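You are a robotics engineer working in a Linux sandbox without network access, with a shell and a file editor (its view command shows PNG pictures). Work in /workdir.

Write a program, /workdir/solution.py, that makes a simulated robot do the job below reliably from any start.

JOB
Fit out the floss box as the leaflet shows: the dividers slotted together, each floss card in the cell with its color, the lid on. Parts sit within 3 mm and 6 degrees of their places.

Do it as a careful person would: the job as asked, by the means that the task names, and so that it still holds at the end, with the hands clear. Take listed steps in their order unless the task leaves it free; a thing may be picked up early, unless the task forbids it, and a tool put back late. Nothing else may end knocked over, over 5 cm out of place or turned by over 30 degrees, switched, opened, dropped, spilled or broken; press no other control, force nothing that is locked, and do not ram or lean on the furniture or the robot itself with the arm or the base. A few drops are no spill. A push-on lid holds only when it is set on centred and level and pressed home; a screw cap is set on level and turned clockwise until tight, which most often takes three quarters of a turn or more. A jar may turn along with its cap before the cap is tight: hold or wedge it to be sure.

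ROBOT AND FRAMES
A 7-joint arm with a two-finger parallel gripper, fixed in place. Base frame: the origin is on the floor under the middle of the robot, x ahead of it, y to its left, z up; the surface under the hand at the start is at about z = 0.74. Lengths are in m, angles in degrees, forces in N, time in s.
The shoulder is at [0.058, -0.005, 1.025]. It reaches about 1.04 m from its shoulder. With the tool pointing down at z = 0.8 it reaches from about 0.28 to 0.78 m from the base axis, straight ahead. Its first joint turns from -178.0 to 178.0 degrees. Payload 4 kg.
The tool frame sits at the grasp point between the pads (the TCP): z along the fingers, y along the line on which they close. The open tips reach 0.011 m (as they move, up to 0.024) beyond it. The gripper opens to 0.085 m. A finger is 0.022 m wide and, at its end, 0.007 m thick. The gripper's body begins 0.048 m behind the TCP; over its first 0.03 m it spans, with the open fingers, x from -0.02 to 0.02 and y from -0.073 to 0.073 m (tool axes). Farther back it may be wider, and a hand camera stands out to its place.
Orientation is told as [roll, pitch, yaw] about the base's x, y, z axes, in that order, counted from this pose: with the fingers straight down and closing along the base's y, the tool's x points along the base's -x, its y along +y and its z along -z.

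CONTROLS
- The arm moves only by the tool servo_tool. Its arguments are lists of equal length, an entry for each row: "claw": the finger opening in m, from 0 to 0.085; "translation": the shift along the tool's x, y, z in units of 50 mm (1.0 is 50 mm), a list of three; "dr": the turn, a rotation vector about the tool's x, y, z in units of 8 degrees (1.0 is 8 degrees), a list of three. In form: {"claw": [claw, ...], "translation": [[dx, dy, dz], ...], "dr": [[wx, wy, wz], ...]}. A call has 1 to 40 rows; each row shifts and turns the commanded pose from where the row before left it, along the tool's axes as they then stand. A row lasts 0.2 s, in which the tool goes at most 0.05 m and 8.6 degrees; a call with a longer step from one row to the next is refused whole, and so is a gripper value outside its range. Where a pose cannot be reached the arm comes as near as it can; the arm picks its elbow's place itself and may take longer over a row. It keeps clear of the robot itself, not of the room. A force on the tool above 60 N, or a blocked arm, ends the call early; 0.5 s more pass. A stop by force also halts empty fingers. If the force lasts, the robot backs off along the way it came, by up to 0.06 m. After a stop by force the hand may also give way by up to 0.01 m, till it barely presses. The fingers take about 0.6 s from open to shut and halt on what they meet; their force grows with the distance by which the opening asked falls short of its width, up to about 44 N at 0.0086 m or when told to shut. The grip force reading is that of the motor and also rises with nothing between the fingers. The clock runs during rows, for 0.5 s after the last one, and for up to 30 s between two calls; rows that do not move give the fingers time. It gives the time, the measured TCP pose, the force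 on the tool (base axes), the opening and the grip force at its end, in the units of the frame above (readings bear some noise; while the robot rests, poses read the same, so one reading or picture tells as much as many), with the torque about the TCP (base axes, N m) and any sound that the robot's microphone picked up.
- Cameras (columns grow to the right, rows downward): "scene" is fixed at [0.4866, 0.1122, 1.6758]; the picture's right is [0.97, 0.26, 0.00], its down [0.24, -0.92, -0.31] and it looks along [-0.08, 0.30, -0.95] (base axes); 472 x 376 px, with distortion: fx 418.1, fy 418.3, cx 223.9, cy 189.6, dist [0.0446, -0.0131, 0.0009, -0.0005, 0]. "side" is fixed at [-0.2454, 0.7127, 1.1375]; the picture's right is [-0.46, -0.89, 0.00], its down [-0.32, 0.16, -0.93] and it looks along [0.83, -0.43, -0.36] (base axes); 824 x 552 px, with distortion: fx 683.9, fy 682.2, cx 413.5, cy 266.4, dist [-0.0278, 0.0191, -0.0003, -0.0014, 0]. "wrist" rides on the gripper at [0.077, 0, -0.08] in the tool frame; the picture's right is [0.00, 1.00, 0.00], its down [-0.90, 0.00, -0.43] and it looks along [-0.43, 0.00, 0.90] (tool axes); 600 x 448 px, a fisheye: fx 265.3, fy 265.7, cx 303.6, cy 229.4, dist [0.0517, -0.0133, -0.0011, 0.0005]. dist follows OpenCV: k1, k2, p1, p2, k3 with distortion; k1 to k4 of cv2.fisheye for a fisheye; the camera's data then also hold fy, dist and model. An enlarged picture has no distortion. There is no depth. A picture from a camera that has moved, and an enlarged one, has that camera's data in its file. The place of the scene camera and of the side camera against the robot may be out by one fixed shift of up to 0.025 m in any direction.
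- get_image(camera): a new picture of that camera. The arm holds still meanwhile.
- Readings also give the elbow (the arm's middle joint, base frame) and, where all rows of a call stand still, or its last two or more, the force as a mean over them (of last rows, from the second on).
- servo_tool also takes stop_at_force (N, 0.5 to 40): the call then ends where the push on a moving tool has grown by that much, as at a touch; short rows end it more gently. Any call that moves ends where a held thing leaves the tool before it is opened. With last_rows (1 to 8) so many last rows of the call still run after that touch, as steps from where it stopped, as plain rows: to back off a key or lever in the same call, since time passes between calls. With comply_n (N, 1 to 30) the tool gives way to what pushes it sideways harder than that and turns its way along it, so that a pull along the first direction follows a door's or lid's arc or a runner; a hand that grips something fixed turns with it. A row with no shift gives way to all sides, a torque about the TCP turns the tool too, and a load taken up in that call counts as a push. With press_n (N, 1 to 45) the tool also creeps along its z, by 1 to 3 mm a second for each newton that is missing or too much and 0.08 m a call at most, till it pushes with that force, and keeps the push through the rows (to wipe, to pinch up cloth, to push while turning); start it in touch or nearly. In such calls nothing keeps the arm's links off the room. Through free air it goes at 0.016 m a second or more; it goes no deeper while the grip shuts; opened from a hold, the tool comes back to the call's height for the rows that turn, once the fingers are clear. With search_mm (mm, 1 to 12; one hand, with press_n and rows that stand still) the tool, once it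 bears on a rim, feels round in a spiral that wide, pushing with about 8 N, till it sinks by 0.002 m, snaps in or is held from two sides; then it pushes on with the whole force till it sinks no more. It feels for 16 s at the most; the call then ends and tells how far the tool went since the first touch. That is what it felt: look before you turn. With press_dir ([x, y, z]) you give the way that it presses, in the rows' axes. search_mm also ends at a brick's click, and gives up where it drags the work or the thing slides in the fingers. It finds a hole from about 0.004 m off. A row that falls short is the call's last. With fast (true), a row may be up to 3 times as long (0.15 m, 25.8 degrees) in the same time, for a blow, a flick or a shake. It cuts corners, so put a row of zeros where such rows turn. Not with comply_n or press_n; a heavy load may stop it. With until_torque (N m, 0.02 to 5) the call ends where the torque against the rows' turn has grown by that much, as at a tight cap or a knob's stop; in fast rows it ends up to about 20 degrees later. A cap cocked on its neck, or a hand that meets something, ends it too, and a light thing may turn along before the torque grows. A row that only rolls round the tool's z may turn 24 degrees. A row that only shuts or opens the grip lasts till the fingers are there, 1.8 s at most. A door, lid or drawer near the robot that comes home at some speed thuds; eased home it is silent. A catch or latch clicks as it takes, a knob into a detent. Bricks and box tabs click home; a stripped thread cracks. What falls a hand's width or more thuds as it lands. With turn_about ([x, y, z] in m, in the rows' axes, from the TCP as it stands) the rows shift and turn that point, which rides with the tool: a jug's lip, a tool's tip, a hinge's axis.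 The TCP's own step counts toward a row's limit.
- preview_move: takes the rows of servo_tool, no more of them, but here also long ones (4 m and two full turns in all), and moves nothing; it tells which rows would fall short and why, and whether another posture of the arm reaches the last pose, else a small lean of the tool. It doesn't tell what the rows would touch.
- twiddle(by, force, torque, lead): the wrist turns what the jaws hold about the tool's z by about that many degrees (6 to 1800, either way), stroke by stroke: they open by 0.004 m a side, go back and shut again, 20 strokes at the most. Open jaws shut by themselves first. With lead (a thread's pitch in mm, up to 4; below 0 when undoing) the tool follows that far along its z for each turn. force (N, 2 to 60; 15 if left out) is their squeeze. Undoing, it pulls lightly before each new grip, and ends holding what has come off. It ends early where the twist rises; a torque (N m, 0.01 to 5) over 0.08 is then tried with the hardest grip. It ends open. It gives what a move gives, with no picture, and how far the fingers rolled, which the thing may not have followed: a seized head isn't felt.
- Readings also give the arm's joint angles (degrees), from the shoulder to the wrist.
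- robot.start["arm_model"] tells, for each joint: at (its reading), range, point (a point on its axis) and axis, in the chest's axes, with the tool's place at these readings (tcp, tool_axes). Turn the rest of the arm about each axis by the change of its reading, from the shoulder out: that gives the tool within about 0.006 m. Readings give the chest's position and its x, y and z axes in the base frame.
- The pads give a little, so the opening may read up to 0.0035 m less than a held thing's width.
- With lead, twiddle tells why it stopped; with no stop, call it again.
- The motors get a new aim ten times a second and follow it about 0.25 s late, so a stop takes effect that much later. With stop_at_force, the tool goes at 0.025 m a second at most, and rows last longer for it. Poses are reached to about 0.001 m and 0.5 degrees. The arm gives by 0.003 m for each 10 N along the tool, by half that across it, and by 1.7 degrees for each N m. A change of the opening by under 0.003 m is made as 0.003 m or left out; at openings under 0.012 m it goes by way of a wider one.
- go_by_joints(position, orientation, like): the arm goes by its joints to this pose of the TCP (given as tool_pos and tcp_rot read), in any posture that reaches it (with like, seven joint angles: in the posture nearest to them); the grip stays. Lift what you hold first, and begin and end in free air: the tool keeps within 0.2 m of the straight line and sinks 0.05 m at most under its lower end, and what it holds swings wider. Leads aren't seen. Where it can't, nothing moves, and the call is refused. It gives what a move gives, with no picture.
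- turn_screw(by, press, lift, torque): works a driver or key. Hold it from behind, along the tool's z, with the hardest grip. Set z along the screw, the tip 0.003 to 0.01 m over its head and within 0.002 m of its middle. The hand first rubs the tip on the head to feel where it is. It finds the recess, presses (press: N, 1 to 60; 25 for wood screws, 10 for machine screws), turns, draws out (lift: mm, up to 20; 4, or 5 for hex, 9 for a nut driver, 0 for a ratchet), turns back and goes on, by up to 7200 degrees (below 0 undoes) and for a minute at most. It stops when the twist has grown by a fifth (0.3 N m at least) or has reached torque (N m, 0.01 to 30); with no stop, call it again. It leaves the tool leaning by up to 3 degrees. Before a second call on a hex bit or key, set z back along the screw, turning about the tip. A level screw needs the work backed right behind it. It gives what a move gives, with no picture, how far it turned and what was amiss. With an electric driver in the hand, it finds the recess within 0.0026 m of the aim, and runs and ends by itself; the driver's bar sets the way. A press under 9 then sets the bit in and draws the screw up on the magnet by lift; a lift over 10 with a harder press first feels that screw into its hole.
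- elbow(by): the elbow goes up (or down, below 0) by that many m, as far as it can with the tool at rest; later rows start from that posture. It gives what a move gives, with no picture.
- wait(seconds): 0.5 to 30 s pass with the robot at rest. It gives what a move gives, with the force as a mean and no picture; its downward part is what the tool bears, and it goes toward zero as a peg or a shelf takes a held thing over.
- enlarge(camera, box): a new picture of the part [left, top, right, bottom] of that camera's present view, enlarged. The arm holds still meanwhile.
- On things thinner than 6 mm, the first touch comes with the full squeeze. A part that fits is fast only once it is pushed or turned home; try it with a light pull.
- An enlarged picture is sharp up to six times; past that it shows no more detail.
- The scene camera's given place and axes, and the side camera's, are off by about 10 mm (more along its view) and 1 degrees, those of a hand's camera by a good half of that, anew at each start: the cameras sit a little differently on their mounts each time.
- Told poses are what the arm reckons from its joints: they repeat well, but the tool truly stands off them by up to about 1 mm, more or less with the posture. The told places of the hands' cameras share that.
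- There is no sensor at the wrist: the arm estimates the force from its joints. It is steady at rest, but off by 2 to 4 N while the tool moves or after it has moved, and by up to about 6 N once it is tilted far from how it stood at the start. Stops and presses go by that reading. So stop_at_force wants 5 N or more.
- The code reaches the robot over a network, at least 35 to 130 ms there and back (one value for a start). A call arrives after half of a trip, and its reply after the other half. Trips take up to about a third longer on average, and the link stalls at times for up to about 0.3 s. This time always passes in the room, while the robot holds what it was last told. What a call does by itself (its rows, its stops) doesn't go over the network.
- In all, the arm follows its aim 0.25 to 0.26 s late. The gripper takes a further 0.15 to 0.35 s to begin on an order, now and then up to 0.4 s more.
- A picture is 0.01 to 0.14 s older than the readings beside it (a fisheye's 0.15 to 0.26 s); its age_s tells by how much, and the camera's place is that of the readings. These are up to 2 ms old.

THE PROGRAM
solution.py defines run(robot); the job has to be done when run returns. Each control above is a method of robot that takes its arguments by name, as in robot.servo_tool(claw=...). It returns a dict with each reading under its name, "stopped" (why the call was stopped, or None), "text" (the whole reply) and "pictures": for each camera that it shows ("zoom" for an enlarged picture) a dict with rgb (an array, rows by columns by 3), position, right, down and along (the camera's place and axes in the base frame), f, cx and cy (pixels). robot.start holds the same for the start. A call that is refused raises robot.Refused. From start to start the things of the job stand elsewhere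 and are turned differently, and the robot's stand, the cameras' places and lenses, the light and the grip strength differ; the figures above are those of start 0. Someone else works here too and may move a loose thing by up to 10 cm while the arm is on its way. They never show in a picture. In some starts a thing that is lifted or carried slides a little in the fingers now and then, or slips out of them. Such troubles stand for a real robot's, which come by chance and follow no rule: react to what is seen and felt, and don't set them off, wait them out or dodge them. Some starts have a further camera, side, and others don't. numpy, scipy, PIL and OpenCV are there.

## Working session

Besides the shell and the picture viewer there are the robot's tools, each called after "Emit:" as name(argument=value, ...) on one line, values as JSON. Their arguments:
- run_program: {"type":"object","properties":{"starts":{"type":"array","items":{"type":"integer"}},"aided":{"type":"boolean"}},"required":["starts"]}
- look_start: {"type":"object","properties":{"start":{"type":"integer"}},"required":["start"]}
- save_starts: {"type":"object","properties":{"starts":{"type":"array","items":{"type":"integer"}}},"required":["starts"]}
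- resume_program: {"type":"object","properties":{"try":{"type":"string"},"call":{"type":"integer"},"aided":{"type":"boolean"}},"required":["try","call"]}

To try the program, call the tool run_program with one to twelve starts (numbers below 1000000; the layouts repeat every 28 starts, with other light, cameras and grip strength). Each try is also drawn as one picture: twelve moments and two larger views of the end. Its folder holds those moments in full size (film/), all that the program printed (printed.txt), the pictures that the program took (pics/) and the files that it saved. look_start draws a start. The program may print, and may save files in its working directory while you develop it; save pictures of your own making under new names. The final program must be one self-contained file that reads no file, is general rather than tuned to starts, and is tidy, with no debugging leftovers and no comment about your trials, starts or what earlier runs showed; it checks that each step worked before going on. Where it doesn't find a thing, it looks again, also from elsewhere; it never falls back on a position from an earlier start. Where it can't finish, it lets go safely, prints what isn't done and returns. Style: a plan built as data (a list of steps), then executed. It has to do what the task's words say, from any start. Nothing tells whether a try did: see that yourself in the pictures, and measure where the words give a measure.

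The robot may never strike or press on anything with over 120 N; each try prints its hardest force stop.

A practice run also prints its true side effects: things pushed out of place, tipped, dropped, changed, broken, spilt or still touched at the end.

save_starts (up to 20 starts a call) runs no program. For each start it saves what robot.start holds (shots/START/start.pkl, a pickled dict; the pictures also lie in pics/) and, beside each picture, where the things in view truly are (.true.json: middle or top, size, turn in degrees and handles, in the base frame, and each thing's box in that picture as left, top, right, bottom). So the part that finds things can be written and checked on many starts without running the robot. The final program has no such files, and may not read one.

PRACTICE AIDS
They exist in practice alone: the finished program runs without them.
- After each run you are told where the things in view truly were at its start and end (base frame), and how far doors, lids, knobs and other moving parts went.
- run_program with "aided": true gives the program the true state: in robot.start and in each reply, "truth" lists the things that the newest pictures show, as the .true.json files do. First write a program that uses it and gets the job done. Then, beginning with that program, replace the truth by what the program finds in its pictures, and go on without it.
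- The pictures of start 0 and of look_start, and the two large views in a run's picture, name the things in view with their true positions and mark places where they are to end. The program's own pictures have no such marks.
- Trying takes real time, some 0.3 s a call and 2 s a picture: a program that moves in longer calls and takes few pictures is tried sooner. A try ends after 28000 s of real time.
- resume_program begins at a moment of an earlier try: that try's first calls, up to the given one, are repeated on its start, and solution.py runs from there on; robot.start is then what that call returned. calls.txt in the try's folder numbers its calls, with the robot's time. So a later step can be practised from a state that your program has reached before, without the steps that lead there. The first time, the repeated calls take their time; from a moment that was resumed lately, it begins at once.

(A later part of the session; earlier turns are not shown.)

```bash
cd /workdir; cat src/d_bench.py; cat src/f_plan.py
```

```text
# ---------------------------------------------------------------- what stands on the table

class Thing:
    def __init__(self, name, shape, frame, colours=()):
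        self.name, self.shape, self.pose, self.colours = name, shape, frame, colours
        self.seat, self.astray, self.missed, self.pushed = None, False, 0, 0

    @property
    def middle(self):
        return carry(self.pose, self.shape.middle[None])[0]


def points_of(things, near, radius):
    """Points on the things' surfaces, within a level distance of a place."""
    clouds = [carry(thing.pose, thing.shape.skin) for thing in things
              if norm((thing.middle - near)[:2]) < radius + norm(thing.shape.high - thing.shape.middle)]
    points = np.vstack(clouds + [np.zeros((0, 3))])
    return points[norm(points[:, :2] - near[:2], axis=1) < radius]


def slab(name, frame, halves):
    return Thing(name, Shape([block(*halves, (-5, 0))]), frame)


class Bench:
    """The robot at the table: where things are, and how it gets about and looks at them."""

    def __init__(self, robot):
        self.arm = Arm(robot)
        self.eye = Eye(self.arm)
        self.box = self.lid = self.mat = self.held = self.hold = None
        self.parts, self.rails, self.trays = [], [], []

    def things(self, *without):
        return [thing for thing in self.parts + self.rails + [self.box, self.lid]
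                if thing and thing is not self.held and thing not in without]

    def cloud(self, near, radius, *without):
        return points_of(self.things(*without) + self.trays + [self.mat] * bool(self.mat), near, radius)

    def screens(self, thing, *without):
        """What may stand between the camera and a thing."""
        near = [other for other in self.things(thing, self.lid, *without) if norm(other.middle - thing.middle) < 100]
        if self.held and self.held not in (thing, self.lid):
            self.held.pose = self.arm.tool @ self.hold
            near.append(self.held)
        return [(other.shape, other.pose) for other in near] + [(pads_shape(self.arm.width), self.arm.tool)] * (thing is self.held)

    def in_box(self, thing):
        return (abs(carry(inv(self.box.pose), thing.middle[None])[0]) < (50, 61, 90 if thing is self.lid else 60)).all()

    def set_box(self, frame):
        for thing in self.things(self.box):
            if thing not in self.rails and self.in_box(thing):
                thing.pose = frame @ inv(self.box.pose) @ thing.pose
        self.box.pose = frame

    # ---- moving

    def move(self, *goals, **options):
        """A move that has to arrive, with what is held still in the hand."""
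        stop = self.arm.move(*goals, **options)
        if stop == SHORT:
            for goal in goals[np.argmin([norm((goal - self.arm.tool)[:3, 3]) for goal in goals]):]:
                if stop in (None, SHORT):
                    stop = self.arm.move(goal, step=5, stop_at_force=8)
            self.arm.stuck = stop == SHORT
            if self.arm.stuck and norm(self.arm.tool - goals[-1]) < 5:
                stop = None
        self.check_hold()
        if stop:
            raise Trouble(f"the arm stopped: {stop}")

    def check_hold(self):
        if self.held:
            thing, self.held.pose = self.held, self.arm.tool @ self.hold
            if self.arm.width < 0.7:
                self.held, thing.astray = None, True
                raise Trouble(f"the {thing.name} slipped out")

    def shortfall(self, frame, cloud, gap):
        """How much higher the hand and its load must be to pass over everything with a gap."""
        load = [(hand_shape(self.arm.width), frame)] + ([(self.held.shape, frame @ self.hold)] if self.held else [])
        corners = np.vstack([carry(place, shape.corners) for shape, place in load])
        cloud = cloud[cloud[:, 2] > corners[:, 2].min() - gap]
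        if not len(cloud):
            return 0.0
        near = cdist(corners[:, :2], cloud[:, :2]) < 24
        return max(0.0, (cloud[:, 2] + gap - corners[:, 2:])[near].max(initial=0))

    def travel(self, goal, gap=8.0, claw=None):
        """Straight up as far as needed, across, and straight down."""
        if self.arm.wound_up() and not self.held:
            self.arm.unwind(TABLE + 300)
        ends = [self.arm.aim, goal]
        cloud = self.cloud((ends[0] + goal)[:3, 3] / 2, norm((ends[0] - goal)[:2, 3]) / 2 + 160)[::3]
        ends = [raised(end, self.shortfall(end, cloud, gap)) for end in ends]
        way = self.arm.between(*ends, 15)
        tops = [frame[2, 3] + lack for frame in way for lack in [self.shortfall(frame, cloud, gap)] if lack > 0.5]
        ends = [raised(end, max([0] + [top - end[2, 3] for top in tops])) for end in ends]
        lift = [ends[0]] * 2 if ends[0][2, 3] > self.arm.aim[2, 3] + 0.5 else []
        if lift and claw is not None:
            self.move(*lift, step=20, rest=0)
            lift = []
        self.move(*lift, *[ends[1]] * (2 if ends[1][2, 3] > goal[2, 3] + 0.5 else 0), goal, claw=claw)

    # ---- looking

    def look(self, at, radius, distance, stands):
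        """Pictures of a place from each of the stands; wide ones if no radius is given."""
        views = []
        for stand in stands:
            self.travel(self.eye.stand(at, distance, **stand), gap=15, claw=None if self.held else 85)
            views.append(self.eye.zoom(at, radius) if radius else self.eye.wide())
        return views

    def refit(self, thing, views, spread, least, **options):
        """Fit a thing near where it is thought to be; tells whether it is there."""
        frame, quality = fit(thing.shape, thing.pose, views, spread, self.screens(thing), **options)
        if quality >= least and thing is self.box:
            self.set_box(level(*frame[:3, 3], yaw_of(frame)))
        elif quality >= least:
            thing.pose = frame
        return quality >= least

    def box_spots(self):
        """Places to look for the box: where the first pictures show its mat, then all round."""
        views = [View(picture) for picture in self.arm.robot.start["pictures"].values()]
        spots = apart([blob([view], np.array([400, 0, TABLE]), 800, 5, MAT_COLOUR, 100) for view in views], 150)
        return ([frame[:3, 3] for _, frame in spots] +
                [level(0, 0, 0, bearing)[:3, :3] @ (580, 0, TABLE) for bearing in (0, 45, 90, 25, -25, -60, -90, -30)])

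    def find_empty_box(self):
        """Find the box by its colours; a wall may hide some, so a faint likeness is looked at from above."""
        for spot in ([self.box.pose[:3, 3]] if self.box else []) + self.box_spots():
            for distance, stand in ((380, dict(ahead=16)), (280, dict(lean=0))):
                view, = self.look(spot, None, distance, [stand])
                score, frame = box_guesses(view, np.r_[spot[:2], TABLE + 8], 220)[0]
                if score > 0.58:
                    self.box = Thing("box", BOX, frame)
                    return
                if score < 0.43:
                    break
                spot = frame[:3, 3]
        raise Trouble("the box is not to be seen")

    def feel_floor(self):
        """The empty box's pose with its height as the fingertips feel it; None if they meet it elsewhere."""
        tool = level(*self.box.pose[:3, 3], self.arm.easy_yaw(self.box.middle)) @ DOWN @ pose((0, 0, -tip_of(0)))
        self.travel(raised(tool, 35), claw=0)
        for height, step in ((7, 5), (-8, 1)):
            if self.arm.move(raised(tool, height), step=step, stop_at_force=7, rest=1):
                break
        rise = self.arm.tool[2, 3] - tool[2, 3]
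        self.arm.move(raised(tool, 35), step=15, rest=0)
        return raised(self.box.pose, rise) if abs(rise) < 6 else None

    def measure_box(self, tried):
        """Look at the box from four sides and feel its floor, which also tells how the camera sits on the hand."""
        self.find_empty_box()
        views = self.look(self.box.middle, 85, 190, [dict(lean=0, turn=turn) for turn in (0, -75, 75)] + [{}])
        rough = [fit(BOX, box_guesses(view, self.box.pose[:3, 3], 90)[0][1], [view], (5, 5, 20, 0, 0, 5),
                     rounds=5, tries=1200)[0] for view in views]
        fine = [fit(BOX_FLOOR, frame, [view], (2, 2, 3, 2, 2, 1)) for frame, view in zip(rough, views)]
        found = [edges_found(BOX_FLOOR, frame, view, 1.5) for (frame, _), view in zip(fine, views)]
        _, self.box.pose, misfit = solve_mount(self.eye.mount, rough[0], views, found)
        if misfit > 1.2 or min(quality for _, quality in fine) < 0.5:
            raise Trouble("the views of the box do not agree")
        touched = self.feel_floor()
        if touched is None:
            raise Trouble("the box's floor is not where it was seen")
        self.eye.mount, self.box.pose, _ = solve_mount(self.eye.mount, touched, views, found, felt=30)
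        return True

    def find_trays(self, stand):
        felt = self.box.pose[:3, 3] + (0, 0, FELT_OVER_FLOOR)
        view, = self.look(felt, None, 400, [dict(ahead=16, **stand)])
        self.trays = [slab("tray", frame, np.add(halves, 3)) for _, frame, halves in tray_guesses(view, felt, 480)[:2]]
        image, places = view.plan(self.box.pose[:3, 3] - (0, 0, MAT_UNDER_FLOOR), 280, 2.0)
        green = cv2.morphologyEx(np.uint8(hues(image) @ hues(MAT_COLOUR) > 0.85), cv2.MORPH_OPEN, np.ones((7, 7)))
        for tray in self.trays:
            green &= (abs(carry(inv(tray.pose), places)[..., :2]) > tray.shape.high[:2]).any(-1)
        if green.any():
            middle, size, yaw = cv2.minAreaRect(np.float32(places[green > 0][:, :2]))
            self.mat = slab("mat", level(*middle, places[0, 0, 2], yaw), np.divide(size, 2))

    def find_parts(self, swing):
        """Find the strips, the cards and the lid on the trays; tells whether all are there."""
        found = []
        for tray in self.trays:
            views = self.look(tray.middle + (0, 0, 15), 175, 330, [dict(swing=s, lean=15) for s in (-swing, swing)])
            frames = grid(tray.pose, (*(tray.shape.high[:2] - 16), 0), 2.5, [np.eye(4), level(0, 0, 0, 90)])
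            dividers = apart(hunt(DIVIDER, frames, views, (3, 3, 1, 0, 0, 3), 8, 12), 30)[:4]
            found.append((sum(quality for quality, _ in dividers), dividers, tray, views, frames))
        (*_, card_tray, card_views, card_frames), (_, dividers, _, views, frames) = sorted(found, key=lambda f: f[0])
        free = cdist(frames[:, :2, 3], [frame[:2, 3] for _, frame in dividers]).min(1) > 30
        combs = apart(hunt(COMB, frames[free], views, (3, 3, 1, 0, 0, 3), 6, 12), 30)[:2]
        cards = apart(hunt(CARD, white_topped(card_frames, card_views, 500), card_views, (3, 3, 1, 0, 0, 3), 18, 12), 30)
        felt = colour_at(card_frames[::200, :3, 3], card_views)
        costs = [[norm(shade(face_colour(CARD, frame, card_views) / felt * 125) - shade(colour)) - quality
                  for quality, frame in cards] for colour in FLOSS.values()]
        cards = [cards[k] for k in linear_sum_assignment(costs)[1]]
        kit = ([("comb strip", COMB, *guess) for guess in combs] + [("tab divider", DIVIDER, *guess) for guess in dividers] +
               [(f"{colour} card", CARD, *guess) for colour, guess in zip(FLOSS, cards)])
        teeth = carry(combs[0][1], np.array([(x, 0, COMB.height) for x in range(-34, 35, 17)]))
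        white = (2 * colour_at(teeth, views) + face_colour(COMB, combs[0][1], views)) / 3
        self.parts = [Thing(name, shape, frame, [white if shape is COMB else face_colour(
                          shape, frame, card_views if shape is CARD else views), white])
                      for name, shape, quality, frame in kit if quality > (0.42 if shape is CARD else 0.5)]
        self.rails = [Thing("rails", RAILS[part.shape], part.pose) for part in self.parts]
        knob = blob(views, frames[:, :3, 3].mean(0) + (0, 0, 45), 190, 2, KNOB_COLOUR, 6)[1]
        self.lid = Thing("lid", LID, raised(knob, -45))
        return len(self.parts) == 16

    def find_kit(self, tried):
        stand, swing = (({}, 26), (dict(lean=10, swing=12), 18), (dict(lean=35, swing=-12), 32))[tried % 3]
        self.find_trays(stand)
        if not self.find_parts(swing):
            raise Trouble("not all parts are to be seen")
        self.find_lid()
        return True

    def sunk_in(self, frame):
        """Whether the lid would be deeper on the box there than it can be."""
        x, y, z = (inv(self.box.pose @ LID_SEAT) @ frame)[:3, 3]
        return np.hypot(x, y) < 15 and z < -2.2

    def find_lid(self):
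        """Find the lid by its knob: near where it was, else anywhere on the table."""
        for k, spot in enumerate([self.lid.middle] * 2 + [thing.middle for thing in [self.box] + self.trays]):
            spot, lean = np.r_[spot[:2], self.box.pose[2, 3] + 30], 20 + 4 * k
            views = self.look(spot, 170 if k else 100, 300 if k else 220, [dict(swing=s, lean=lean) for s in (-20, 20)])
            knobs = [blob(views, spot + (0, 0, z), 170 if k else 60, 2, KNOB_COLOUR, 6) for z in range(5, 75, 5)]
            score, knob = max(knobs, key=lambda guess: guess[0])
            if k and score > 0.4:
                views = self.look(knob[:3, 3] - (0, 0, 20), 100, 220, [dict(swing=s, lean=lean) for s in (-20, 20)])
            found = hunt(LID, grid(knob, (4, 4, 6), 2, LID_TURNS) @ level(0, 0, -44), views, (3, 3, 4, 3, 3, 3), 1, 10)
            frame, quality = fit(LID, self.lid.pose, views, (2, 2, 2, 2, 2, 2))
            found = apart(found + [(quality + 0.06 * (quality > 0.5), frame)], 0)
            if score > 0.4 and (found[0][0] < 0.45 or self.lid.astray):
                found += hunt(LID, grid(knob, (3, 3, 6), 3, LID_TILTS) @ level(0, 0, -44), views, (3, 3, 4, 5, 5, 4), 4, 4)
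            quality, frame = apart([(quality * (not self.sunk_in(frame)), frame) for quality, frame in found], 0)[0]
            if score > 0.4 and quality > 0.42:
                self.lid.pose = level(*frame[:3, 3], yaw_of(frame)) if tilt_of(frame) < 2 else frame
                self.lid.astray = False
                return
        raise Trouble("the lid is not to be seen")

    def check_box(self, view):
        """Correct the box's pose from a picture; where it has been moved, find it again. Tells if it was there."""
        cards = sum(part.shape is CARD and self.in_box(part) for part in self.parts)
        if self.refit(self.box, [view], (4, 4, 0, 0, 0, 3), 0.54 - 0.012 * cards):
            return True
        if self.held is self.lid:
            raise Trouble("the box is not to be seen under the lid")
        for lean in (20, 0, 35):
            views = self.look(self.box.middle, 190, 330, [dict(swing=s, lean=lean, ahead=22) for s in (-12, 12)])
            frames = grid(self.box.pose, (120, 120, 0), 4, [level(0, 0, 0, yaw) for yaw in range(-45, 46, 5)])
            quality, frame = hunt(BOX, frames, views, (4, 4, 0, 0, 0, 4), 3, 10)[0]
            if quality > 0.45:
                self.set_box(frame)
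                return False
        raise Trouble("the box is not to be seen")

    def by_seat(self, part):
        """Whether a part is in or over its seat, as far as is known."""
        return part.seat is not None and norm((part.middle - (self.box.pose @ part.seat)[:3, 3])[:2]) < 9

    def read_seat(self, part, view):
        """Find how a part rests in its seat; tells whether it is there."""
        seat = self.box.pose @ part.seat
        if part.shape is CARD:
            whites = sample(view.rgb, view.pixels(carry(self.box.pose, COMB_TOPS)))[0]
            scores = flange_contrast(seat @ RESTS, view, whites[np.argsort(whites.min(1))[-6:]].mean(0))
            frame, there = seat @ RESTS[scores.argmax()], scores.max() > (0.22 if self.in_box(self.lid) else 0.36)
        else:
            frame, quality = fit(part.shape, seat, [view], (1.5, 1.5, 2, 6, 2, 2), self.screens(part))
            there = quality > 0.6
        if there:
            part.pose, part.astray = frame, False
        return there

    def glance(self, shape, frame, aside=0.0):
        """A picture from over an upright part, along its length, or from so many degrees aside."""
        middle = carry(frame, shape.middle[None])[0]
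        turn = wrap(yaw_of(frame) - self.arm.easy_yaw(middle), period=180)
        swing, lean = level(0, 0, 0, turn % 180)[:2, 0] * aside
        radius = 80 if norm(middle - self.box.middle) < 70 else 35 + shape.high[0] / 2
        return self.look(middle, radius, 170 + 1.5 * aside, [dict(lean=lean, swing=swing, turn=turn, ahead=2)])[0]

    def look_in_box(self, part):
        """Look for a part in its seat, and at the cards next to it; tells whether it is there."""
        for _ in range(3):
            view = self.glance(part.shape, self.box.pose @ part.seat)
            if self.check_box(view):
                break
        for other in self.parts:
            if other is not part and other.shape is CARD and self.by_seat(other) and norm(other.seat - part.seat) < 20:
                self.read_seat(other, view)
        return self.read_seat(part, view)

    def ground_under(self, points):
        heights = np.full(len(points), self.box.pose[2, 3] - TABLE_UNDER_FLOOR)
        for ground in [self.mat] * bool(self.mat) + self.trays:
            heights[(abs(carry(inv(ground.pose), points)[:, :2]) < ground.shape.high[:2]).all(1)] = ground.pose[2, 3]
        return heights

    def inland(self, point):
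        """How far a place lies inside the area of the trays and the box."""
        corners = np.vstack([carry(thing.pose, thing.shape.corners) for thing in self.trays + [self.box]])
        return cv2.pointPolygonTest(cv2.convexHull(np.float32(corners[:, :2])), point[:2], True)

    def can_rest(self, thing, cloud):
        """Whether a thing could lie like that: not sunk in, and borne round its middle or wedged between rails."""
        skin = carry(thing.pose, thing.shape.skin)
        gaps = skin[:, 2] - self.ground_under(skin)
        borne = np.float32(skin[np.minimum(gaps, KDTree(cloud).query(skin, distance_upper_bound=4)[0]) < 3, :2])
        overhang = 16 if any(rails.shape.room(rails.pose, skin) < 1 for rails in self.rails) else 4
        return (np.percentile(gaps, 2) > -2.5 and BOX.room(self.box.pose, skin) > -2.4 and len(borne) > 2 and
                cv2.pointPolygonTest(cv2.convexHull(borne), thing.middle[:2], True) > -overhang)

    def search(self, part, spot, turn):
        """Look for a part round a spot, however it lies there: (how sure it is, pose). Over 1 is sure."""
        floor = np.r_[spot[:2], self.box.pose[2, 3] - TABLE_UNDER_FLOOR]
        stands = [dict(lean=13 + 29 * np.cos(a), swing=29 * np.sin(a)) for a in np.radians(turn + np.array([120, 0, 240]))]
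        views = self.look(floor + (0, 0, 25), 115, 250, stands)
        if norm(self.box.middle - floor) < 110:
            self.refit(self.box, views, (4, 4, 0, 0, 0, 3), 0.5)
        known = [thing for thing in self.things(part, self.lid) if norm(thing.middle - floor) < 210]
        cloud, bearers = self.cloud(floor, 210, part, self.lid), self.cloud(floor, 210, part)
        views = [without_edges(view, known, cloud) for view in views]

        def judged(seed):
            guess = Thing(part.name, part.shape, seed)
            others = self.screens(guess, part)
            guess.pose, _ = fit(part.shape, seed, views, (3, 3, 3, 10, 6, 6), others)
            edges, paint = support(part, guess.pose, views, others, cloud)
            sure = (edges + 0.3 * paint) / (0.47 if self.in_box(guess) else 0.6)
            sure *= np.clip(1 + self.inland(guess.middle) / 60, 0.65, 1)
            return sure * (paint > 0.3 and self.can_rest(guess, bearers)), guess.pose

        guesses = [judged(part.pose)]
        if guesses[0][0] < 1.1:
            guesses += [judged(seed) for _, seed in unlike(part.shape, scan(part, views, floor, cloud), 20)]
        return apart(guesses, 0)[0]

    def locate(self, part):
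        """Bring a part's pose up to date."""
        if self.by_seat(part):
            in_doubt = part.astray
            if self.look_in_box(part) and not (in_doubt and abs(part.pose[2, 2]) < 0.97):
                return
        elif not part.astray and abs(part.pose[2, 2]) > 0.93:
            views = [self.glance(part.shape, part.pose, aside) for aside in (24, 0)]
            if self.refit(part, views, (10, 6, 0.3, 8, 0.3, 4), 0.55, rounds=5, tries=1500):
                return
        part.astray, guesses = True, []
        round_about = [part.middle + level(0, 0, 0, bearing)[:3, 0] * 110 for bearing in range(0, 360, 60)]
        for k, spot in enumerate([part.middle] * 2 + [spot for spot in round_about if self.inland(spot) > -30]):
            guesses.append(self.search(part, spot, 50 * (k % 2)))
            if guesses[-1][0] > 1:
                break
        sure, frame = apart(guesses, 0)[0]
        if sure < 0.75:
            raise Trouble(f"the {part.name} is not to be seen")
        part.pose, part.astray = frame, False


# ---------------------------------------------------------------- the plan

CARDS = [(f"{colour} card", level(x, y, 0, 90)) for colour, (x, y) in CELLS.items()]
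LEAFLET = {"comb strips": [("comb strip", level(0, y, 0)) for y in (10, -10)],
           "tab dividers": [("tab divider", level(x, 0, 0, 90)) for x in (-25.5, -8.5, 8.5, 25.5)],
           "first row of cards": CARDS[:5],
           "second row of cards": CARDS[5:]}
PLAN = ([("find the box and the parts", Job.survey)] +
        [(title, Job.fit_in, seats) for title, seats in LEAFLET.items()] +
        [("lid", Job.close_box)])


def run(robot):
    job = Job(robot)
    for k, (title, action, *arguments) in enumerate(PLAN):
        try:
            action(job, *arguments)
        except (Trouble, robot.Refused) as trouble:
            print(f"Stopped at '{title}': {trouble}. Not done:", ", ".join(step[0] for step in PLAN[k:]))
            break
    else:
        print("The floss box is fitted out and closed.")
    job.stand_clear()
```

```bash
cd /workdir; cat src/a_base.py; cat dev/tail.py; cat dev/lib.py; cat dev/mk.sh; cat dev/s9.py
```

```text
"""Fit out the floss box: comb strips, tab dividers, floss cards, lid.

Lengths are in mm and angles in degrees; a pose is a 4 x 4 matrix in the base frame.
"""
import contextlib
import copy
import functools
import itertools

import cv2
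import numpy as np
from scipy.optimize import least_squares, linear_sum_assignment
from scipy.spatial import KDTree
from scipy.spatial.distance import cdist
from scipy.spatial.transform import Rotation

inv = np.linalg.inv
norm = np.linalg.norm


class Trouble(Exception):
    """Something did not go as intended."""


# ---------------------------------------------------------------- poses

def pose(at=(0, 0, 0), turn=(0, 0, 0)):
    """Pose(s) from a place and a rotation vector in degrees."""
    at, turn = np.broadcast_arrays(np.asarray(at, float), np.asarray(turn, float))
    out = np.zeros(at.shape[:-1] + (4, 4))
    out[..., :3, :3] = Rotation.from_rotvec(np.radians(turn)).as_matrix()
    out[..., :3, 3] = at
    out[..., 3, 3] = 1
    return out


def level(x, y, z, yaw=0.0):
    return pose((x, y, z), (0, 0, yaw))


def carry(frame, points):
    return points @ np.swapaxes(frame[..., :3, :3], -1, -2) + frame[..., None, :3, 3]


def turn_of(frame):
    return np.degrees(Rotation.from_matrix(frame[..., :3, :3]).as_rotvec())


def yaw_of(frame):
    return np.degrees(np.arctan2(frame[1, 0] - frame[0, 1], frame[0, 0] + frame[1, 1]))


def tilt_of(frame):
    return np.degrees(np.arccos(np.clip(frame[..., 2, 2], -1, 1)))


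def raised(frame, by):
    return level(0, 0, by) @ frame


def wrap(angle, middle=0.0, period=360.0):
    return (angle - middle + period / 2) % period - period / 2 + middle


DOWN = pose(turn=(0, 180, 0))
HALF_TURN = level(0, 0, 0, 180)


# ---------------------------------------------------------------- arm

SHORT = "it fell short"


class Arm:
    """Straight moves of the tool, in poses."""

    def __init__(self, robot):
        self.robot = robot
        self.reading = robot.start
        self.aim = self.tool
        self.claw, self.stuck = self.width, False
        model = robot.start["arm_model"]
        shoulder, elbow, wrist = 1000 * np.array(model["point"])[[1, 3, 5]]
        self.shoulder = shoulder + np.multiply(robot.start["chest position"], 1000)
        self.links = norm(elbow - shoulder), norm(wrist - elbow)
        self.hand = norm(np.multiply(model["tcp"], 1000) - wrist)

    @property
    def tool(self):
        frame = level(*np.multiply(self.reading["tool_pos"], 1000))
        frame[:3, :3] = Rotation.from_euler("xyz", self.reading["tcp_rot"], degrees=True).as_matrix()
        return frame @ DOWN

    @property
    def width(self):
        return 1000 * self.reading["gripper_width"]

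    def easy_yaw(self, at):
        """The yaw at which the last joint is in the middle of its range: camera away from the robot."""
        return np.degrees(np.arctan2(at[1] - self.shoulder[1], at[0] - self.shoulder[0])) - 180

    def twist(self, frame):
        return abs(self.split(frame)[6])

    def reaches(self, frame):
        """Whether the joints stay clear of their stops, with the elbow up and the wrist bent down."""
        (upper, fore), (x, y, z) = self.links, frame[:3, 3] - self.hand * frame[:3, 2] - self.shoulder
        span = norm((x, y, z))
        if not 265 < span < upper + fore - 12:
            return False
        dip = np.arccos((fore ** 2 + span ** 2 - upper ** 2) / (2 * fore * span)) - np.arcsin(z / span)
        forearm = level(0, 0, 0, np.degrees(np.arctan2(y, x))) @ pose(turn=(0, np.degrees(dip), 0))
        along, _, above = frame[:3, 2] @ forearm[:3, :3]
        return along > -0.1 and above < -0.15

    def split(self, frame):
        """A tool pose as place, lean from the vertical and wrist turn from the easy yaw."""
        axis = np.cross((0, 0, -1), frame[:3, 2])
        lean = axis / max(norm(axis), 1e-9) * (180 - tilt_of(frame))
        yaw = yaw_of(pose(turn=-lean) @ frame @ DOWN)
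        return np.r_[frame[:3, 3], lean, wrap(yaw - self.easy_yaw(frame[:3, 3]))]

    def join(self, parts):
        return pose(parts[:3], parts[3:6]) @ level(0, 0, 0, parts[6] + self.easy_yaw(parts[:3])) @ DOWN

    def between(self, start, goal, step):
        """The poses after start on the straight way to the goal."""
        a, b = self.split(start), self.split(goal)
        nearest = norm(np.linspace(a[:2], b[:2]) - self.shoulder[:2], axis=1).min() + 1
        turning = norm(b[3:6] - a[3:6]) + abs(b[6] - a[6]) + np.degrees(norm(b[:2] - a[:2]) / nearest)
        count = int(np.ceil(max(1, norm(b[:3] - a[:3]) / step, turning / min(7.5, 1.5 * step))))
        return [self.join(a + (b - a) * (k + 1) / count) for k in range(count)]

    def rows(self, start, goals, step):
        frames = [start]
        for goal in goals:
            frames += self.between(frames[-1], goal, step)
        steps = inv(np.array(frames[:-1])) @ np.array(frames[1:])
        return (steps[:, :3, 3] / 50).tolist(), (turn_of(steps) / 8).tolist()

    def move(self, *goals, claw=None, step=35.0, rest=2, **options):
        """Go through the goals; returns why the arm stopped early, or None."""
        self.claw = np.clip(self.claw if claw is None else claw, 0, 85)
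        shifts, turns = self.rows(self.aim, goals, step) if goals else ([], [])
        shifts, turns = shifts + [[0, 0, 0]] * rest, turns + [[0, 0, 0]] * rest
        for k in range(0, len(shifts), 40):
            self.reading = self.robot.servo_tool(claw=[self.claw / 1000] * len(shifts[k:k + 40]),
                                                 translation=shifts[k:k + 40], dr=turns[k:k + 40], **options)
            if self.reading["stopped"]:
                self.aim = self.tool
                return self.reading["stopped"]
        if goals:
            miss = inv(goals[-1]) @ self.tool
            if norm(miss[:3, 3]) > 2.5 or norm(turn_of(miss)) > 1.5:
                self.aim = self.tool
                return SHORT
            self.aim = pose((self.tool - goals[-1])[:3, 3] * (0.5 if rest else 0)) @ goals[-1]
        return None

    def wound_up(self):
        """Whether the arm has strayed from its usual posture."""
        _, _, swivel, _, roll, bend, _ = self.reading["joint angles"]
        return self.stuck or abs(swivel) > 50 or abs(roll) > 110 or bend < 0

    def unwind(self, height):
        """Rise to a height with the tool upright, and go into the usual posture by the joints."""
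        self.move(raised(self.aim, np.clip(height - self.aim[2, 3], 0, 40)), step=15, rest=0)
        self.move(level(*self.aim[:2, 3], max(height, self.aim[2, 3]), yaw_of(self.aim @ DOWN)) @ DOWN)
        if self.tool[2, 3] > height - 60:
            at = np.r_[450 * self.aim[:2, 3] / norm(self.aim[:2, 3]), height]
            yaw = self.easy_yaw(at)
            with contextlib.suppress(self.robot.Refused):
                self.reading = self.robot.go_by_joints(position=(at / 1000).tolist(), orientation=[0, 0, wrap(yaw)],
                                                       like=[wrap(yaw + 180), 30, 0, 90, 0, 60, 0])
            self.aim, self.stuck = self.tool, False

    def grip(self, claw):
        self.move(claw=claw, rest=1)
        return self.width


# ---------------------------------------------------------------- pictures

WAYS = 12


class View:
    """A picture with the pose of its camera."""

    def __init__(self, picture):
        self.rgb = picture["rgb"]
        self.lens = {key: value for key, value in picture.items() if key != "rgb"}
        self.frame = level(*np.multiply(picture["position"], 1000))
        axes = np.column_stack([picture["right"], picture["down"], picture["along"]])
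        self.frame[:3, :3] = Rotation.from_matrix(axes).as_matrix()
        self.cache = {}

    def pixels(self, points):
        lens = self.lens
        x, y, z = np.moveaxis((points - self.frame[:3, 3]) @ self.frame[:3, :3], -1, 0)
        if lens.get("model") == "fisheye":
            off = np.hypot(x, y) + 1e-9
            angle = np.arctan2(off, z)
            gain = angle * np.polyval(np.r_[lens["dist"][::-1], 1], angle ** 2) / off
        else:
            gain = 1 / np.maximum(z, 1e-3)
            if "dist" in lens:
                square = np.minimum((x * x + y * y) * gain ** 2, 2)
                gain = gain * (1 + lens["dist"][0] * square + lens["dist"][1] * square ** 2)
        return np.stack([lens["f"] * x * gain + lens["cx"], lens.get("fy", lens["f"]) * y * gain + lens["cy"]], -1)

    def plan(self, middle, half, grain):
        """The picture laid onto the level plane through middle; also gives each cell's place."""
        ticks = np.arange(-half, half + 1, grain)
        places = np.stack(np.broadcast_arrays(ticks[None], ticks[:, None], 0.0), -1) + middle
        uv = self.pixels(places).astype(np.float32)
        return cv2.remap(self.rgb, uv[..., 0], uv[..., 1], cv2.INTER_LINEAR), places

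    def grain(self, at):
        """The width of a pixel at a place."""
        return abs((at - self.frame[:3, 3]) @ self.frame[:3, 2]) / self.lens["f"]

    def shows(self, uv, margin=4):
        return ((uv > margin) & (uv < np.array(self.rgb.shape[1::-1]) - 1 - margin)).all(-1)

    def tones(self, faint):
        """The picture over its local brightness; for the clear lid its violet tinge is brought out."""
        if faint not in self.cache:
            tones = cv2.GaussianBlur(self.rgb.astype(np.float32), (0, 0), 1.5 if faint else 0.8)
            tones /= cv2.GaussianBlur(tones.mean(2), (0, 0), 20)[..., None] + 25
            self.cache[faint] = tones @ np.float32([[.7, 2.5, 0], [.7, -5, 0], [.7, 2.5, 0]]) if faint else tones
        return self.cache[faint]

    def edges(self, faint, slack):
        """For each of WAYS directions: how strong an edge of that direction lies within slack pixels, if any."""
        if (faint, None) not in self.cache:
            dx, dy = (cv2.Sobel(self.tones(faint), cv2.CV_32F, *d) / 8 for d in ((1, 0), (0, 1)))
            xx, yy, xy = (dx * dx).sum(2), (dy * dy).sum(2), (dx * dy).sum(2)
            angle, size = np.arctan2(2 * xy, xx - yy) / 2, np.sqrt(xx + yy)
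            ridge = cv2.Canny(*((5000 * size * f(angle)).astype(np.int16) for f in (np.cos, np.sin)), 60, 100,
                              L2gradient=True) > 0
            rows, columns = np.nonzero(ridge)
            off = wrap(np.degrees(angle[ridge]) - 180 / WAYS * np.arange(WAYS)[:, None], period=180)
            maps = np.zeros((WAYS,) + ridge.shape, np.uint8)
            maps[:, rows, columns] = 255 * size[ridge] / (size[ridge] + 0.03) * np.clip(1.6 - abs(off) / 18, 0, 1)
            self.cache[faint, None] = maps
        if (faint, slack) not in self.cache:
            disc = cv2.getStructuringElement(cv2.MORPH_ELLIPSE, (2 * slack + 1,) * 2)
            self.cache[faint, slack] = np.array([cv2.GaussianBlur(cv2.dilate(m, disc), (0, 0), 0.3 + 0.6 * slack)
                                                 for m in self.cache[faint, None]])
        return self.cache[faint, slack]


def sample(image, uv):
    uv = (uv if uv.ndim == 3 else uv[None]).astype(np.float32)
    return cv2.remap(image, uv[..., 0], uv[..., 1], cv2.INTER_LINEAR, borderMode=cv2.BORDER_REPLICATE)


class Eye:
    """The wrist camera. Its mount is corrected once it has been measured."""

    def __init__(self, arm):
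        self.arm = arm
        self.lens = View(arm.robot.start["pictures"]["wrist"])
        self.told = inv(arm.tool) @ self.lens.frame
        self.mount = self.told.copy()

    def view(self, picture):
        view = View(picture)
        view.tool, view.width = self.arm.tool, self.arm.width
        view.tool[:3, :3] = view.frame[:3, :3] @ self.told[:3, :3].T
        view.frame = view.tool @ self.mount
        return view

    def wide(self):
        return self.view(self.arm.robot.get_image(camera="wrist")["pictures"]["wrist"])

    def zoom(self, at, radius):
        """An enlarged picture of the ball of that radius round a place."""
        self.lens.frame = self.arm.tool @ self.mount
        rows, columns = self.lens.rgb.shape[:2]
        half = np.clip(self.lens.lens["f"] * np.arctan(radius / norm(at - self.lens.frame[:3, 3])), 45, 150)
        u, v = np.clip(self.lens.pixels(np.asarray(at, float)), half, (columns - half, rows - half))
        box = [int(round(c)) for c in (u - half, v - half, u + half, v + half)]
        return self.view(self.arm.robot.enlarge(camera="wrist", box=box)["pictures"]["zoom"])

    def stand(self, at, distance, turn=0.0, lean=25.0, swing=0.0, ahead=12.0):
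        """A reachable tool pose that shows a place from that distance, ahead of the picture's middle."""
        for extra in sorted(range(-40, 60, 4), key=abs):
            frame = level(*at, self.arm.easy_yaw(at)) @ pose(turn=(0, lean + extra, 0)) @ pose(turn=(swing, 0, 0))
            camera = frame @ level(0, 0, 0, turn) @ DOWN @ pose(turn=turn_of(self.mount))
            sight = camera[:3, :3] @ (0, -np.sin(np.radians(ahead)), np.cos(np.radians(ahead)))
            camera[:3, 3] -= distance * sight
            if self.arm.reaches(camera @ inv(self.mount)):
                break
        return camera @ inv(self.mount)


# ================= dev hooks
import pickle, time, traceback
np.set_printoptions(precision=1, suppress=True, linewidth=200)
class Dev: go_on=False; log=None; job=None; n=0; truth=[]; calls=0; t0=time.process_time()
def say(*a): print(*a, file=Dev.log, flush=True)
def P(T): return f"{T[:3,3]} y{yaw_of(T):.1f} t{tilt_of(T):.1f}"
def state():
    j=Dev.job; f=lambda t:(t.name,t.pose,t.seat)
    return dict(colours=[t.colours for t in j.parts],astray=[t.astray for t in j.parts],mount=j.eye.mount,box=j.box and j.box.pose,lid=j.lid and j.lid.pose,parts=[f(t) for t in j.parts],rails=[t.pose for t in j.rails],
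                ground=[(t.name,t.pose,t.shape.high[:2]) for t in j.trays+[j.mat] if t],held=j.parts.index(j.held) if j.held in j.parts else ('lid' if j.held else None),hold=j.hold)
def hook(cls,name,after=None,before=None):
    old=getattr(cls,name)
    def new(self,*a,**k):
        if before: before(self,*a,**k)
        r=old(self,*a,**k)
        if after: after(self,r,*a,**k)
        return r
    setattr(cls,name,new)
def watch(n,r):
    j=Dev.job
    if not (j and j.box): return
    seats=[('c1',0,10),('c2',0,-10)]+[(f'd{k+1}',x,0) for k,x in enumerate((-25.5,-8.5,8.5,25.5))]+[(k[:3] if k!='grey' else 'gry',*v) for k,v in CELLS.items()]
    b=[t for t in r['truth'] if t['name']=='floss box']
    if not b: return
    B=level(*np.multiply(b[0]['centre'],1000),yaw_of(j.box.pose)); out=[]; seen=Dev.__dict__.get('seen') or {}
    for s in seats:
        nm='comb strip' if s[0] in('c1','c2') else 'tab divider' if s[0][0]=='d' else 'floss card'
        c=[(carry(inv(B),np.multiply([t['centre']],1000))[0][:2]-s[1:],t) for t in r['truth'] if t['name']==nm and t['centre'][2]<0.773]
        c=[x for x in c if norm(x[0])<7]
        if c and abs(c[0][1]['tilt']-seen.get(s[0],0))>=2:
            seen[s[0]]=c[0][1]['tilt']; out.append(f"{s[0]} {c[0][0][1 if nm[0]=='c' else 0]:+.1f}/{c[0][1]['tilt']}")
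    Dev.seen=seen
    if out: say(f'  TILT c{Dev.calls} {n}',*out)
class Spy:
    def __init__(s,r): s._r=r; s.start=r.start; s.Refused=r.Refused; Dev.truth=r.start.get('truth',[])
    def __getattr__(s,n):
        def f(**k):
            r=getattr(s._r,n)(**k); Dev.calls+=1
            if r.get('truth'): Dev.truth=r['truth']; watch(n,r)
            return r
        return f
def on_view(e,v,*a):
    Dev.n+=1; v.n=Dev.n
    ok,buf=cv2.imencode('.png',v.rgb)
    pickle.dump(dict(png=buf,lens=v.lens,tool=v.tool,width=v.width,state=state(),truth=Dev.truth),open(f'v{Dev.n}.pkl','wb'))
    say(f'  view {Dev.n} call {Dev.calls}')
hook(Eye,'view',on_view)
def on_move(a,r,*g,**k):
    d=a.reading; say(f"    move c{Dev.calls} t{d['time']} {a.tool[:3,3]} {a.split(a.tool)[3:]} e{(a.tool-g[-1])[:3,3] if g else ''} w{a.width:.1f} j{np.round(d['joint angles'][2:]).astype(int)} F{d['wrist_force']}",r or '',d.get('sound') or '')
hook(Arm,'move',on_move)
def truth_of(t):
    nm='floss card' if 'card' in t.name else 'floss box' if t.name=='box' else t.name
    c=[x for x in Dev.truth if x['name']==nm]
    if not c: return ''
    m=t.middle if t.name!='box' else t.pose[:3,3]+(0,0,9.5)
    x=min(c,key=lambda x:norm(np.multiply(x['centre'],1000)-m)); e=m-np.multiply(x['centre'],1000)
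    return f"ERR{e} ty{x.get('yaw')} tt{x.get('tilt')}" if norm(e)<30 else 'ERR none near'
_fit=fit
def fit(*a,**k):
    r=_fit(*a,**k); Dev.last=r; return r
def on_refit(j,r,t,views,spread,*a,**k):
    say(f"  refit {t.name} v{[v.n for v in views]} q{Dev.last[1]:.2f} {r} {P(Dev.last[0])} d{(inv(Dev.before)@Dev.last[0])[:3,3]}{turn_of(inv(Dev.before)@Dev.last[0])}",truth_of(t))
hook(Bench,'refit',on_refit,lambda j,t,*a,**k:setattr(Dev,'before',t.pose))
hook(Bench,'read_seat',lambda j,r,t,v:say(f"  read {t.name} v{v.n} {r} q{Dev.contrast if t.shape is CARD else Dev.last[1]:.2f}",(inv(j.box.pose@t.seat)@t.pose)[:3,3],turn_of(inv(j.box.pose@t.seat)@t.pose),truth_of(t)))
_fc=flange_contrast
def flange_contrast(*a):
    r=_fc(*a); Dev.contrast=r.max(); return r
hook(Arm,'unwind',before=lambda a,at:say(' UNWIND',a.reading['joint angles']))
hook(Job,'take',before=lambda j,t,g:say(f' take {t.name} w{g.width} lean {180-tilt_of(g.tool):.0f} cost {g.cost:.0f} claw {g.claw} scoop {g.entry is not g.tool}'))
hook(Job,"ease_in",lambda j,r,s:r or say(" EASE failed"))
hook(Job,"sink",lambda j,r,s:r or say(" SINK failed"))
hook(Job,'measure_lid',lambda j,r:say('  lid hold',j.hold[:3,3],turn_of(j.hold@DOWN),f'q{Dev.last[1]:.2f}'))
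hook(Job,'settle',lambda j,r,t:say(f' settled {t.name} {r}',np.array(misfit(t,j.box.pose@t.seat))))
if 0: hook(Job,'sits',lambda j,r,t:say(f' sits {t.name} {r}',np.array(misfit(t,j.box.pose@t.seat))))
hook(Bench,'find_lid',lambda j,r:say(' lid',P(j.lid.pose),Dev.last[1]))
hook(Bench,'feel_floor',lambda j,r:say(' felt',j.box.pose[2,3],r is not None and r[2,3]))
hook(Bench,'measure_box',lambda j,r,*a:say(' box',P(j.box.pose),truth_of(j.box),'mount',(inv(j.eye.told)@j.eye.mount)[:3,3],turn_of(inv(j.eye.told)@j.eye.mount)))
hook(Bench,'find_parts',lambda j,r,*a:[say(' part',t.name,P(t.pose),truth_of(t)) for t in j.parts])
def on_search(j,r,t,spot,*a):
    g=sorted(Dev.found,key=lambda g:-g[0][0]-.3*g[0][1]); Dev.found=[]
    say(f' search {t.name} {j.parts.index(t)} v{Dev.n} at {spot[:2]} {r[0]:.2f}',' '.join(f'{e:.2f}/{p:.2f}'+'*'*(f is r[1]) for (e,p),f in g[:4]),P(r[1]),truth_of(Thing(t.name,t.shape,r[1])))
hook(Bench,'search',on_search)
Dev.found=[]; _sup=support
def support(p,f,*a):
    r=_sup(p,f,*a); Dev.found.append((r,f)); return r
for nm in ('shelves','put_down','push','make_room','tip_over'): hook(Job,nm,before=lambda j,t,*a,nm=nm:say(f' {nm} {t.name} call {Dev.calls}'))
_init=Trouble.__init__
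def _tr(s,*a): _init(s,*a); say('TROUBLE',*a)
Trouble.__init__=_tr
hook(Bench,'__init__',before=lambda j,*a:setattr(Dev,'job',j))
def step(title,f):
    def g(j,*a):
        say('=====',title,'call',Dev.calls,f'cpu {time.process_time()-Dev.t0:.0f}'); pickle.dump(state(),open(f's{Dev.calls}.pkl','wb'))
        try: return getattr(j,f.__name__)(*a)
        except Trouble as e:
            say('FAILED',title,e)
            raise
    return g
_settle=Job.settle
def settle(j,p):
    if not j.by_seat(p): say('===',p.name,'call',Dev.calls,f'cpu {time.process_time()-Dev.t0:.0f}'); pickle.dump(state(),open(f's{Dev.calls}.pkl','wb'))
    try: return _settle(j,p)
    except Trouble as e:
        if not Dev.go_on: raise
        say('FAILED',p.name,e); p.seat=None; return True
Job.settle=settle
_run=run
def run(robot):
    Dev.log=open('log.txt','w'); Dev.n=0; Dev.calls=0
    PLAN[:]=[(s[0],step(s[0],s[1]),*s[2:]) for s in PLAN]
    try: _run(Spy(robot))
    except Exception: say(traceback.format_exc()); print(traceback.format_exc()[-600:])
    say('END',f'cpu {time.process_time()-Dev.t0:.0f}')
SH=lambda n: COMB if 'comb' in n else DIVIDER if 'div' in n else CARD
def resumed(robot,start,file):
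    """A Job as it stood in an earlier run."""
    Dev.log=open('log.txt','w'); Dev.n=0; Dev.calls=0
    spy=Spy(robot); now=spy.start; spy.start=pickle.load(open(f'/workdir/shots/{start}/start.pkl','rb'))
    j=Job(spy); j.arm.reading=now; j.arm.aim=j.arm.tool; j.arm.claw=j.arm.width
    st=pickle.load(open('/workdir/runs/'+file,'rb')); st=st.get('state',st); j.eye.mount=st['mount']
    j.box=Thing('box',BOX,st['box']); j.lid=Thing('lid',LID,st['lid'])
    j.parts=[Thing(n,SH(n),T) for n,T,_ in st['parts']]
    for p,(n,T,seat),H in zip(j.parts,st['parts'],st['rails']): p.seat=seat
    for p,c,a in zip(j.parts,st.get('colours',[]),st.get('astray',[])): p.colours=c; p.astray=a
    j.rails=[Thing('rails',RAILS[p.shape],T) for p,T in zip(j.parts,st['rails'])]
    g=[slab(n,T,h) for n,T,h in st['ground']]; j.trays=[t for t in g if t.name=='tray']; j.mat=([t for t in g if t.name=='mat']+[None])[0]
    return j
def on_tipped(j,r,c):
    t=[x for x in Dev.truth if x['name']=='floss card' and norm(np.multiply(x['centre'],1000)-c.middle)<8]
    Dev.tip=f"{r:+.0f}/{Dev.contrast:.2f}/{t[0]['tilt'] if t else '?'}"; say('  tipped',c.name,Dev.tip,f'w{j.arm.width:.1f} v{Dev.n}')
hook(Job,'has_tipped',on_tipped)
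hook(Job,'measure_hold',lambda j,r:say(f'  refit {j.held.name} v[{Dev.n}] q{Dev.last[1]:.2f} True {P(j.held.pose)} d{(inv(Dev.h0)@j.hold)[:3,3]}{turn_of(inv(Dev.h0)@j.hold)}',truth_of(j.held)),lambda j:setattr(Dev,'h0',j.hold))
import glob,pickle,sys,time
src=''.join(open(f).read() for f in sorted(glob.glob('/workdir/src/*.py')))
exec(compile(src,'core','exec'))
np.set_printoptions(precision=2,suppress=True,linewidth=160)
def montage(ims,cols,size,out='/workdir/dev/a.png',names=None):
    o=[]
    for i,im in enumerate(ims):
        if im.ndim==2: im=np.dstack([np.clip(im*(255 if im.max()<=1.5 else 1),0,255).astype(np.uint8)]*3)
        k=size/max(im.shape[:2]); im=cv2.resize(im[:,:,::-1],None,fx=k,fy=k,interpolation=cv2.INTER_AREA if k<1 else cv2.INTER_CUBIC)
        c=np.zeros((size,size,3),np.uint8); c[:im.shape[0],:im.shape[1]]=im[:size,:size]
        if names: cv2.putText(c,str(names[i]),(3,14),0,0.45,(0,255,255),1)
        o.append(c)
    while len(o)%cols: o.append(o[0]*0)
    cv2.imwrite(out,np.vstack([np.hstack(o[i:i+cols]) for i in range(0,len(o),cols)]))
def loadview(e,mount):
    v=View.__new__(View); v.rgb=e['rgb']; v.lens=e['lens']; v.tool=e['tool']; v.width=e['width']; v.frame=v.tool@mount; v.cache={}; return v
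def loadrun(s,run='012'):
    return pickle.load(open(f'/workdir/runs/{run}_start{s}/data.pkl','rb'))
S12=[2,3,4,5,6,7,8,10,13,17,22,25]
def overlay(v,items,k=1,im=None):
    im=cv2.resize(v.rgb,None,fx=k,fy=k,interpolation=cv2.INTER_CUBIC) if im is None else im
    for it in items:
        sh,T=it[:2]; col=it[2] if len(it)>2 else (255,0,255)
        keep=sh.seen(T,v,it[3] if len(it)>3 else [])
        for u in (v.pixels(carry(T,sh.points[keep]))+.5)*k-.5:
            if abs(u).max()<5000: cv2.circle(im,(int(u[0]*16),int(u[1]*16)),12,col,-1,cv2.LINE_AA,4)
    return im
SH=lambda n: COMB if 'comb' in n else DIVIDER if 'div' in n else CARD
def restore(j,st):
    j.box=Thing('box',BOX,st['box']) if st['box'] is not None else None
    j.lid=Thing('lid',LID,st['lid']) if st['lid'] is not None else None
    j.parts=[Thing(n,SH(n),T) for n,T,_ in st['parts']]
    for p,(n,T,seat) in zip(j.parts,st['parts']): p.seat=seat
    for p,c,a in zip(j.parts,st.get('colours',[]),st.get('astray',[])): p.colours=c; p.astray=a
    j.rails=[Thing('rails',RAILS[p.shape],T) for p,T in zip(j.parts,st['rails'])]
    g=[slab(n,T,h) for n,T,h in st['ground']]; j.trays=[t for t in g if t.name=='tray']; j.mat=([t for t in g if t.name=='mat']+[None])[0]
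    j.held=None if st['held'] is None else j.lid if st['held']=='lid' else j.parts[st['held']]; j.hold=st['hold']
    return j
class FakeRobot:
    def __init__(s,start=0): s.start=pickle.load(open(f'/workdir/shots/{start}/start.pkl','rb'))
def V(run,n):
    d=glob.glob(f'/workdir/runs/{run}*')[0]; e=pickle.load(open(f'{d}/v{n}.pkl','rb')); e['rgb']=cv2.imdecode(e['png'],1)
    v=loadview(e,e['state']['mount']); v.state=e['state']; v.truth=e['truth']; v.n=n; return v
def J(v):
    j=restore(Job(FakeRobot()),v.state); j.eye.mount=v.state['mount']
    j.arm.__class__=type('A',(Arm,),dict(tool=v.tool,width=v.width)); j.arm.aim=v.tool
    if j.held: j.held.pose=v.tool@j.hold
    return j
def marks(v,sh,T,others=(),k=1,im=None):
    im=cv2.resize(v.rgb,None,fx=k,fy=k,interpolation=cv2.INTER_CUBIC) if im is None else im
    pts,uv,ac,w=edges_found(sh,T,v,1.5,others); p=v.pixels(carry(T,pts)); ok=np.minimum(1,1.5*w)*(abs(((p-uv)*ac).sum(1))<1.3)
    for u,o in zip((p+.5)*k-.5,ok): cv2.circle(im,(int(u[0]*16),int(u[1]*16)),16,(0,255,0) if o>.6 else (255,255,0) if o>0 else (255,0,0),-1,cv2.LINE_AA,4)
    return im
#!/bin/bash
cd /workdir; cat src/*.py > solution.py; for t in "$@"; do cat dev/$t.py >> solution.py; done; python -c "import solution"
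exec(open('/workdir/dev/lib.py').read())
run='057_start32'
for n,spot in((31,(517.3,334.8)),(34,(517.3,334.8)),(52,(572.3,239.5))):
    j=J(V(run,n)); part=j.parts[5]; raw=[V(run,k) for k in(n-2,n-1,n)]
    floor=np.r_[spot,j.box.pose[2,3]-TABLE_UNDER_FLOOR]
    known=[t for t in j.things(part,j.lid) if norm(t.middle-floor)<210]
    cloud,bearers=j.cloud(floor,210,part,j.lid),j.cloud(floor,210,part)
    views=[without_edges(v,known,cloud) for v in raw]
    best=[]
    for s in(1,-1):
        T=level(528,302,771,-134)@pose(turn=(31*s,0,0))@pose(-DIVIDER.middle)
        g=Thing(part.name,part.shape,T); others=j.screens(g,part)
        g.pose,q=fit(DIVIDER,T,raw,(3,3,3,10,6,6),others); best.append((q,g.pose,others))
    q,T,others=max(best,key=lambda b:b[0]); g.pose=T
    print(n,'q',round(q,2),g.middle,tilt_of(T),'raw',np.round(support(part,T,raw,others,cloud),2),'wiped',np.round(support(part,T,views,others,cloud),2),j.can_rest(g,bearers))
    t=time.time(); sc=list(scan(part,views,floor,cloud)); u=unlike(DIVIDER,sc,60)
    d=[min(norm(carry(F@tw,DIVIDER.corners)-carry(T,DIVIDER.corners),axis=1).max() for tw in DIVIDER.twins) for s,F in u]
    print('  rank',np.argmin(d),round(min(d),1),'score',round(u[np.argmin(d)][0],3),'top',round(u[0][0],3),round(u[19][0],3),f'{time.time()-t:.0f}s', [np.round(carry(F,DIVIDER.middle[None])[0]) for s,F in u[:4]])
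ims=[overlay(v,[(DIVIDER,T,(255,0,255)),*[(r.shape,r.pose,(0,0,255)) for r in j.rails[2:6]]]) for v in raw]+[v.edges(False,None).max(0) for v in views]
montage(ims,3,500)
```

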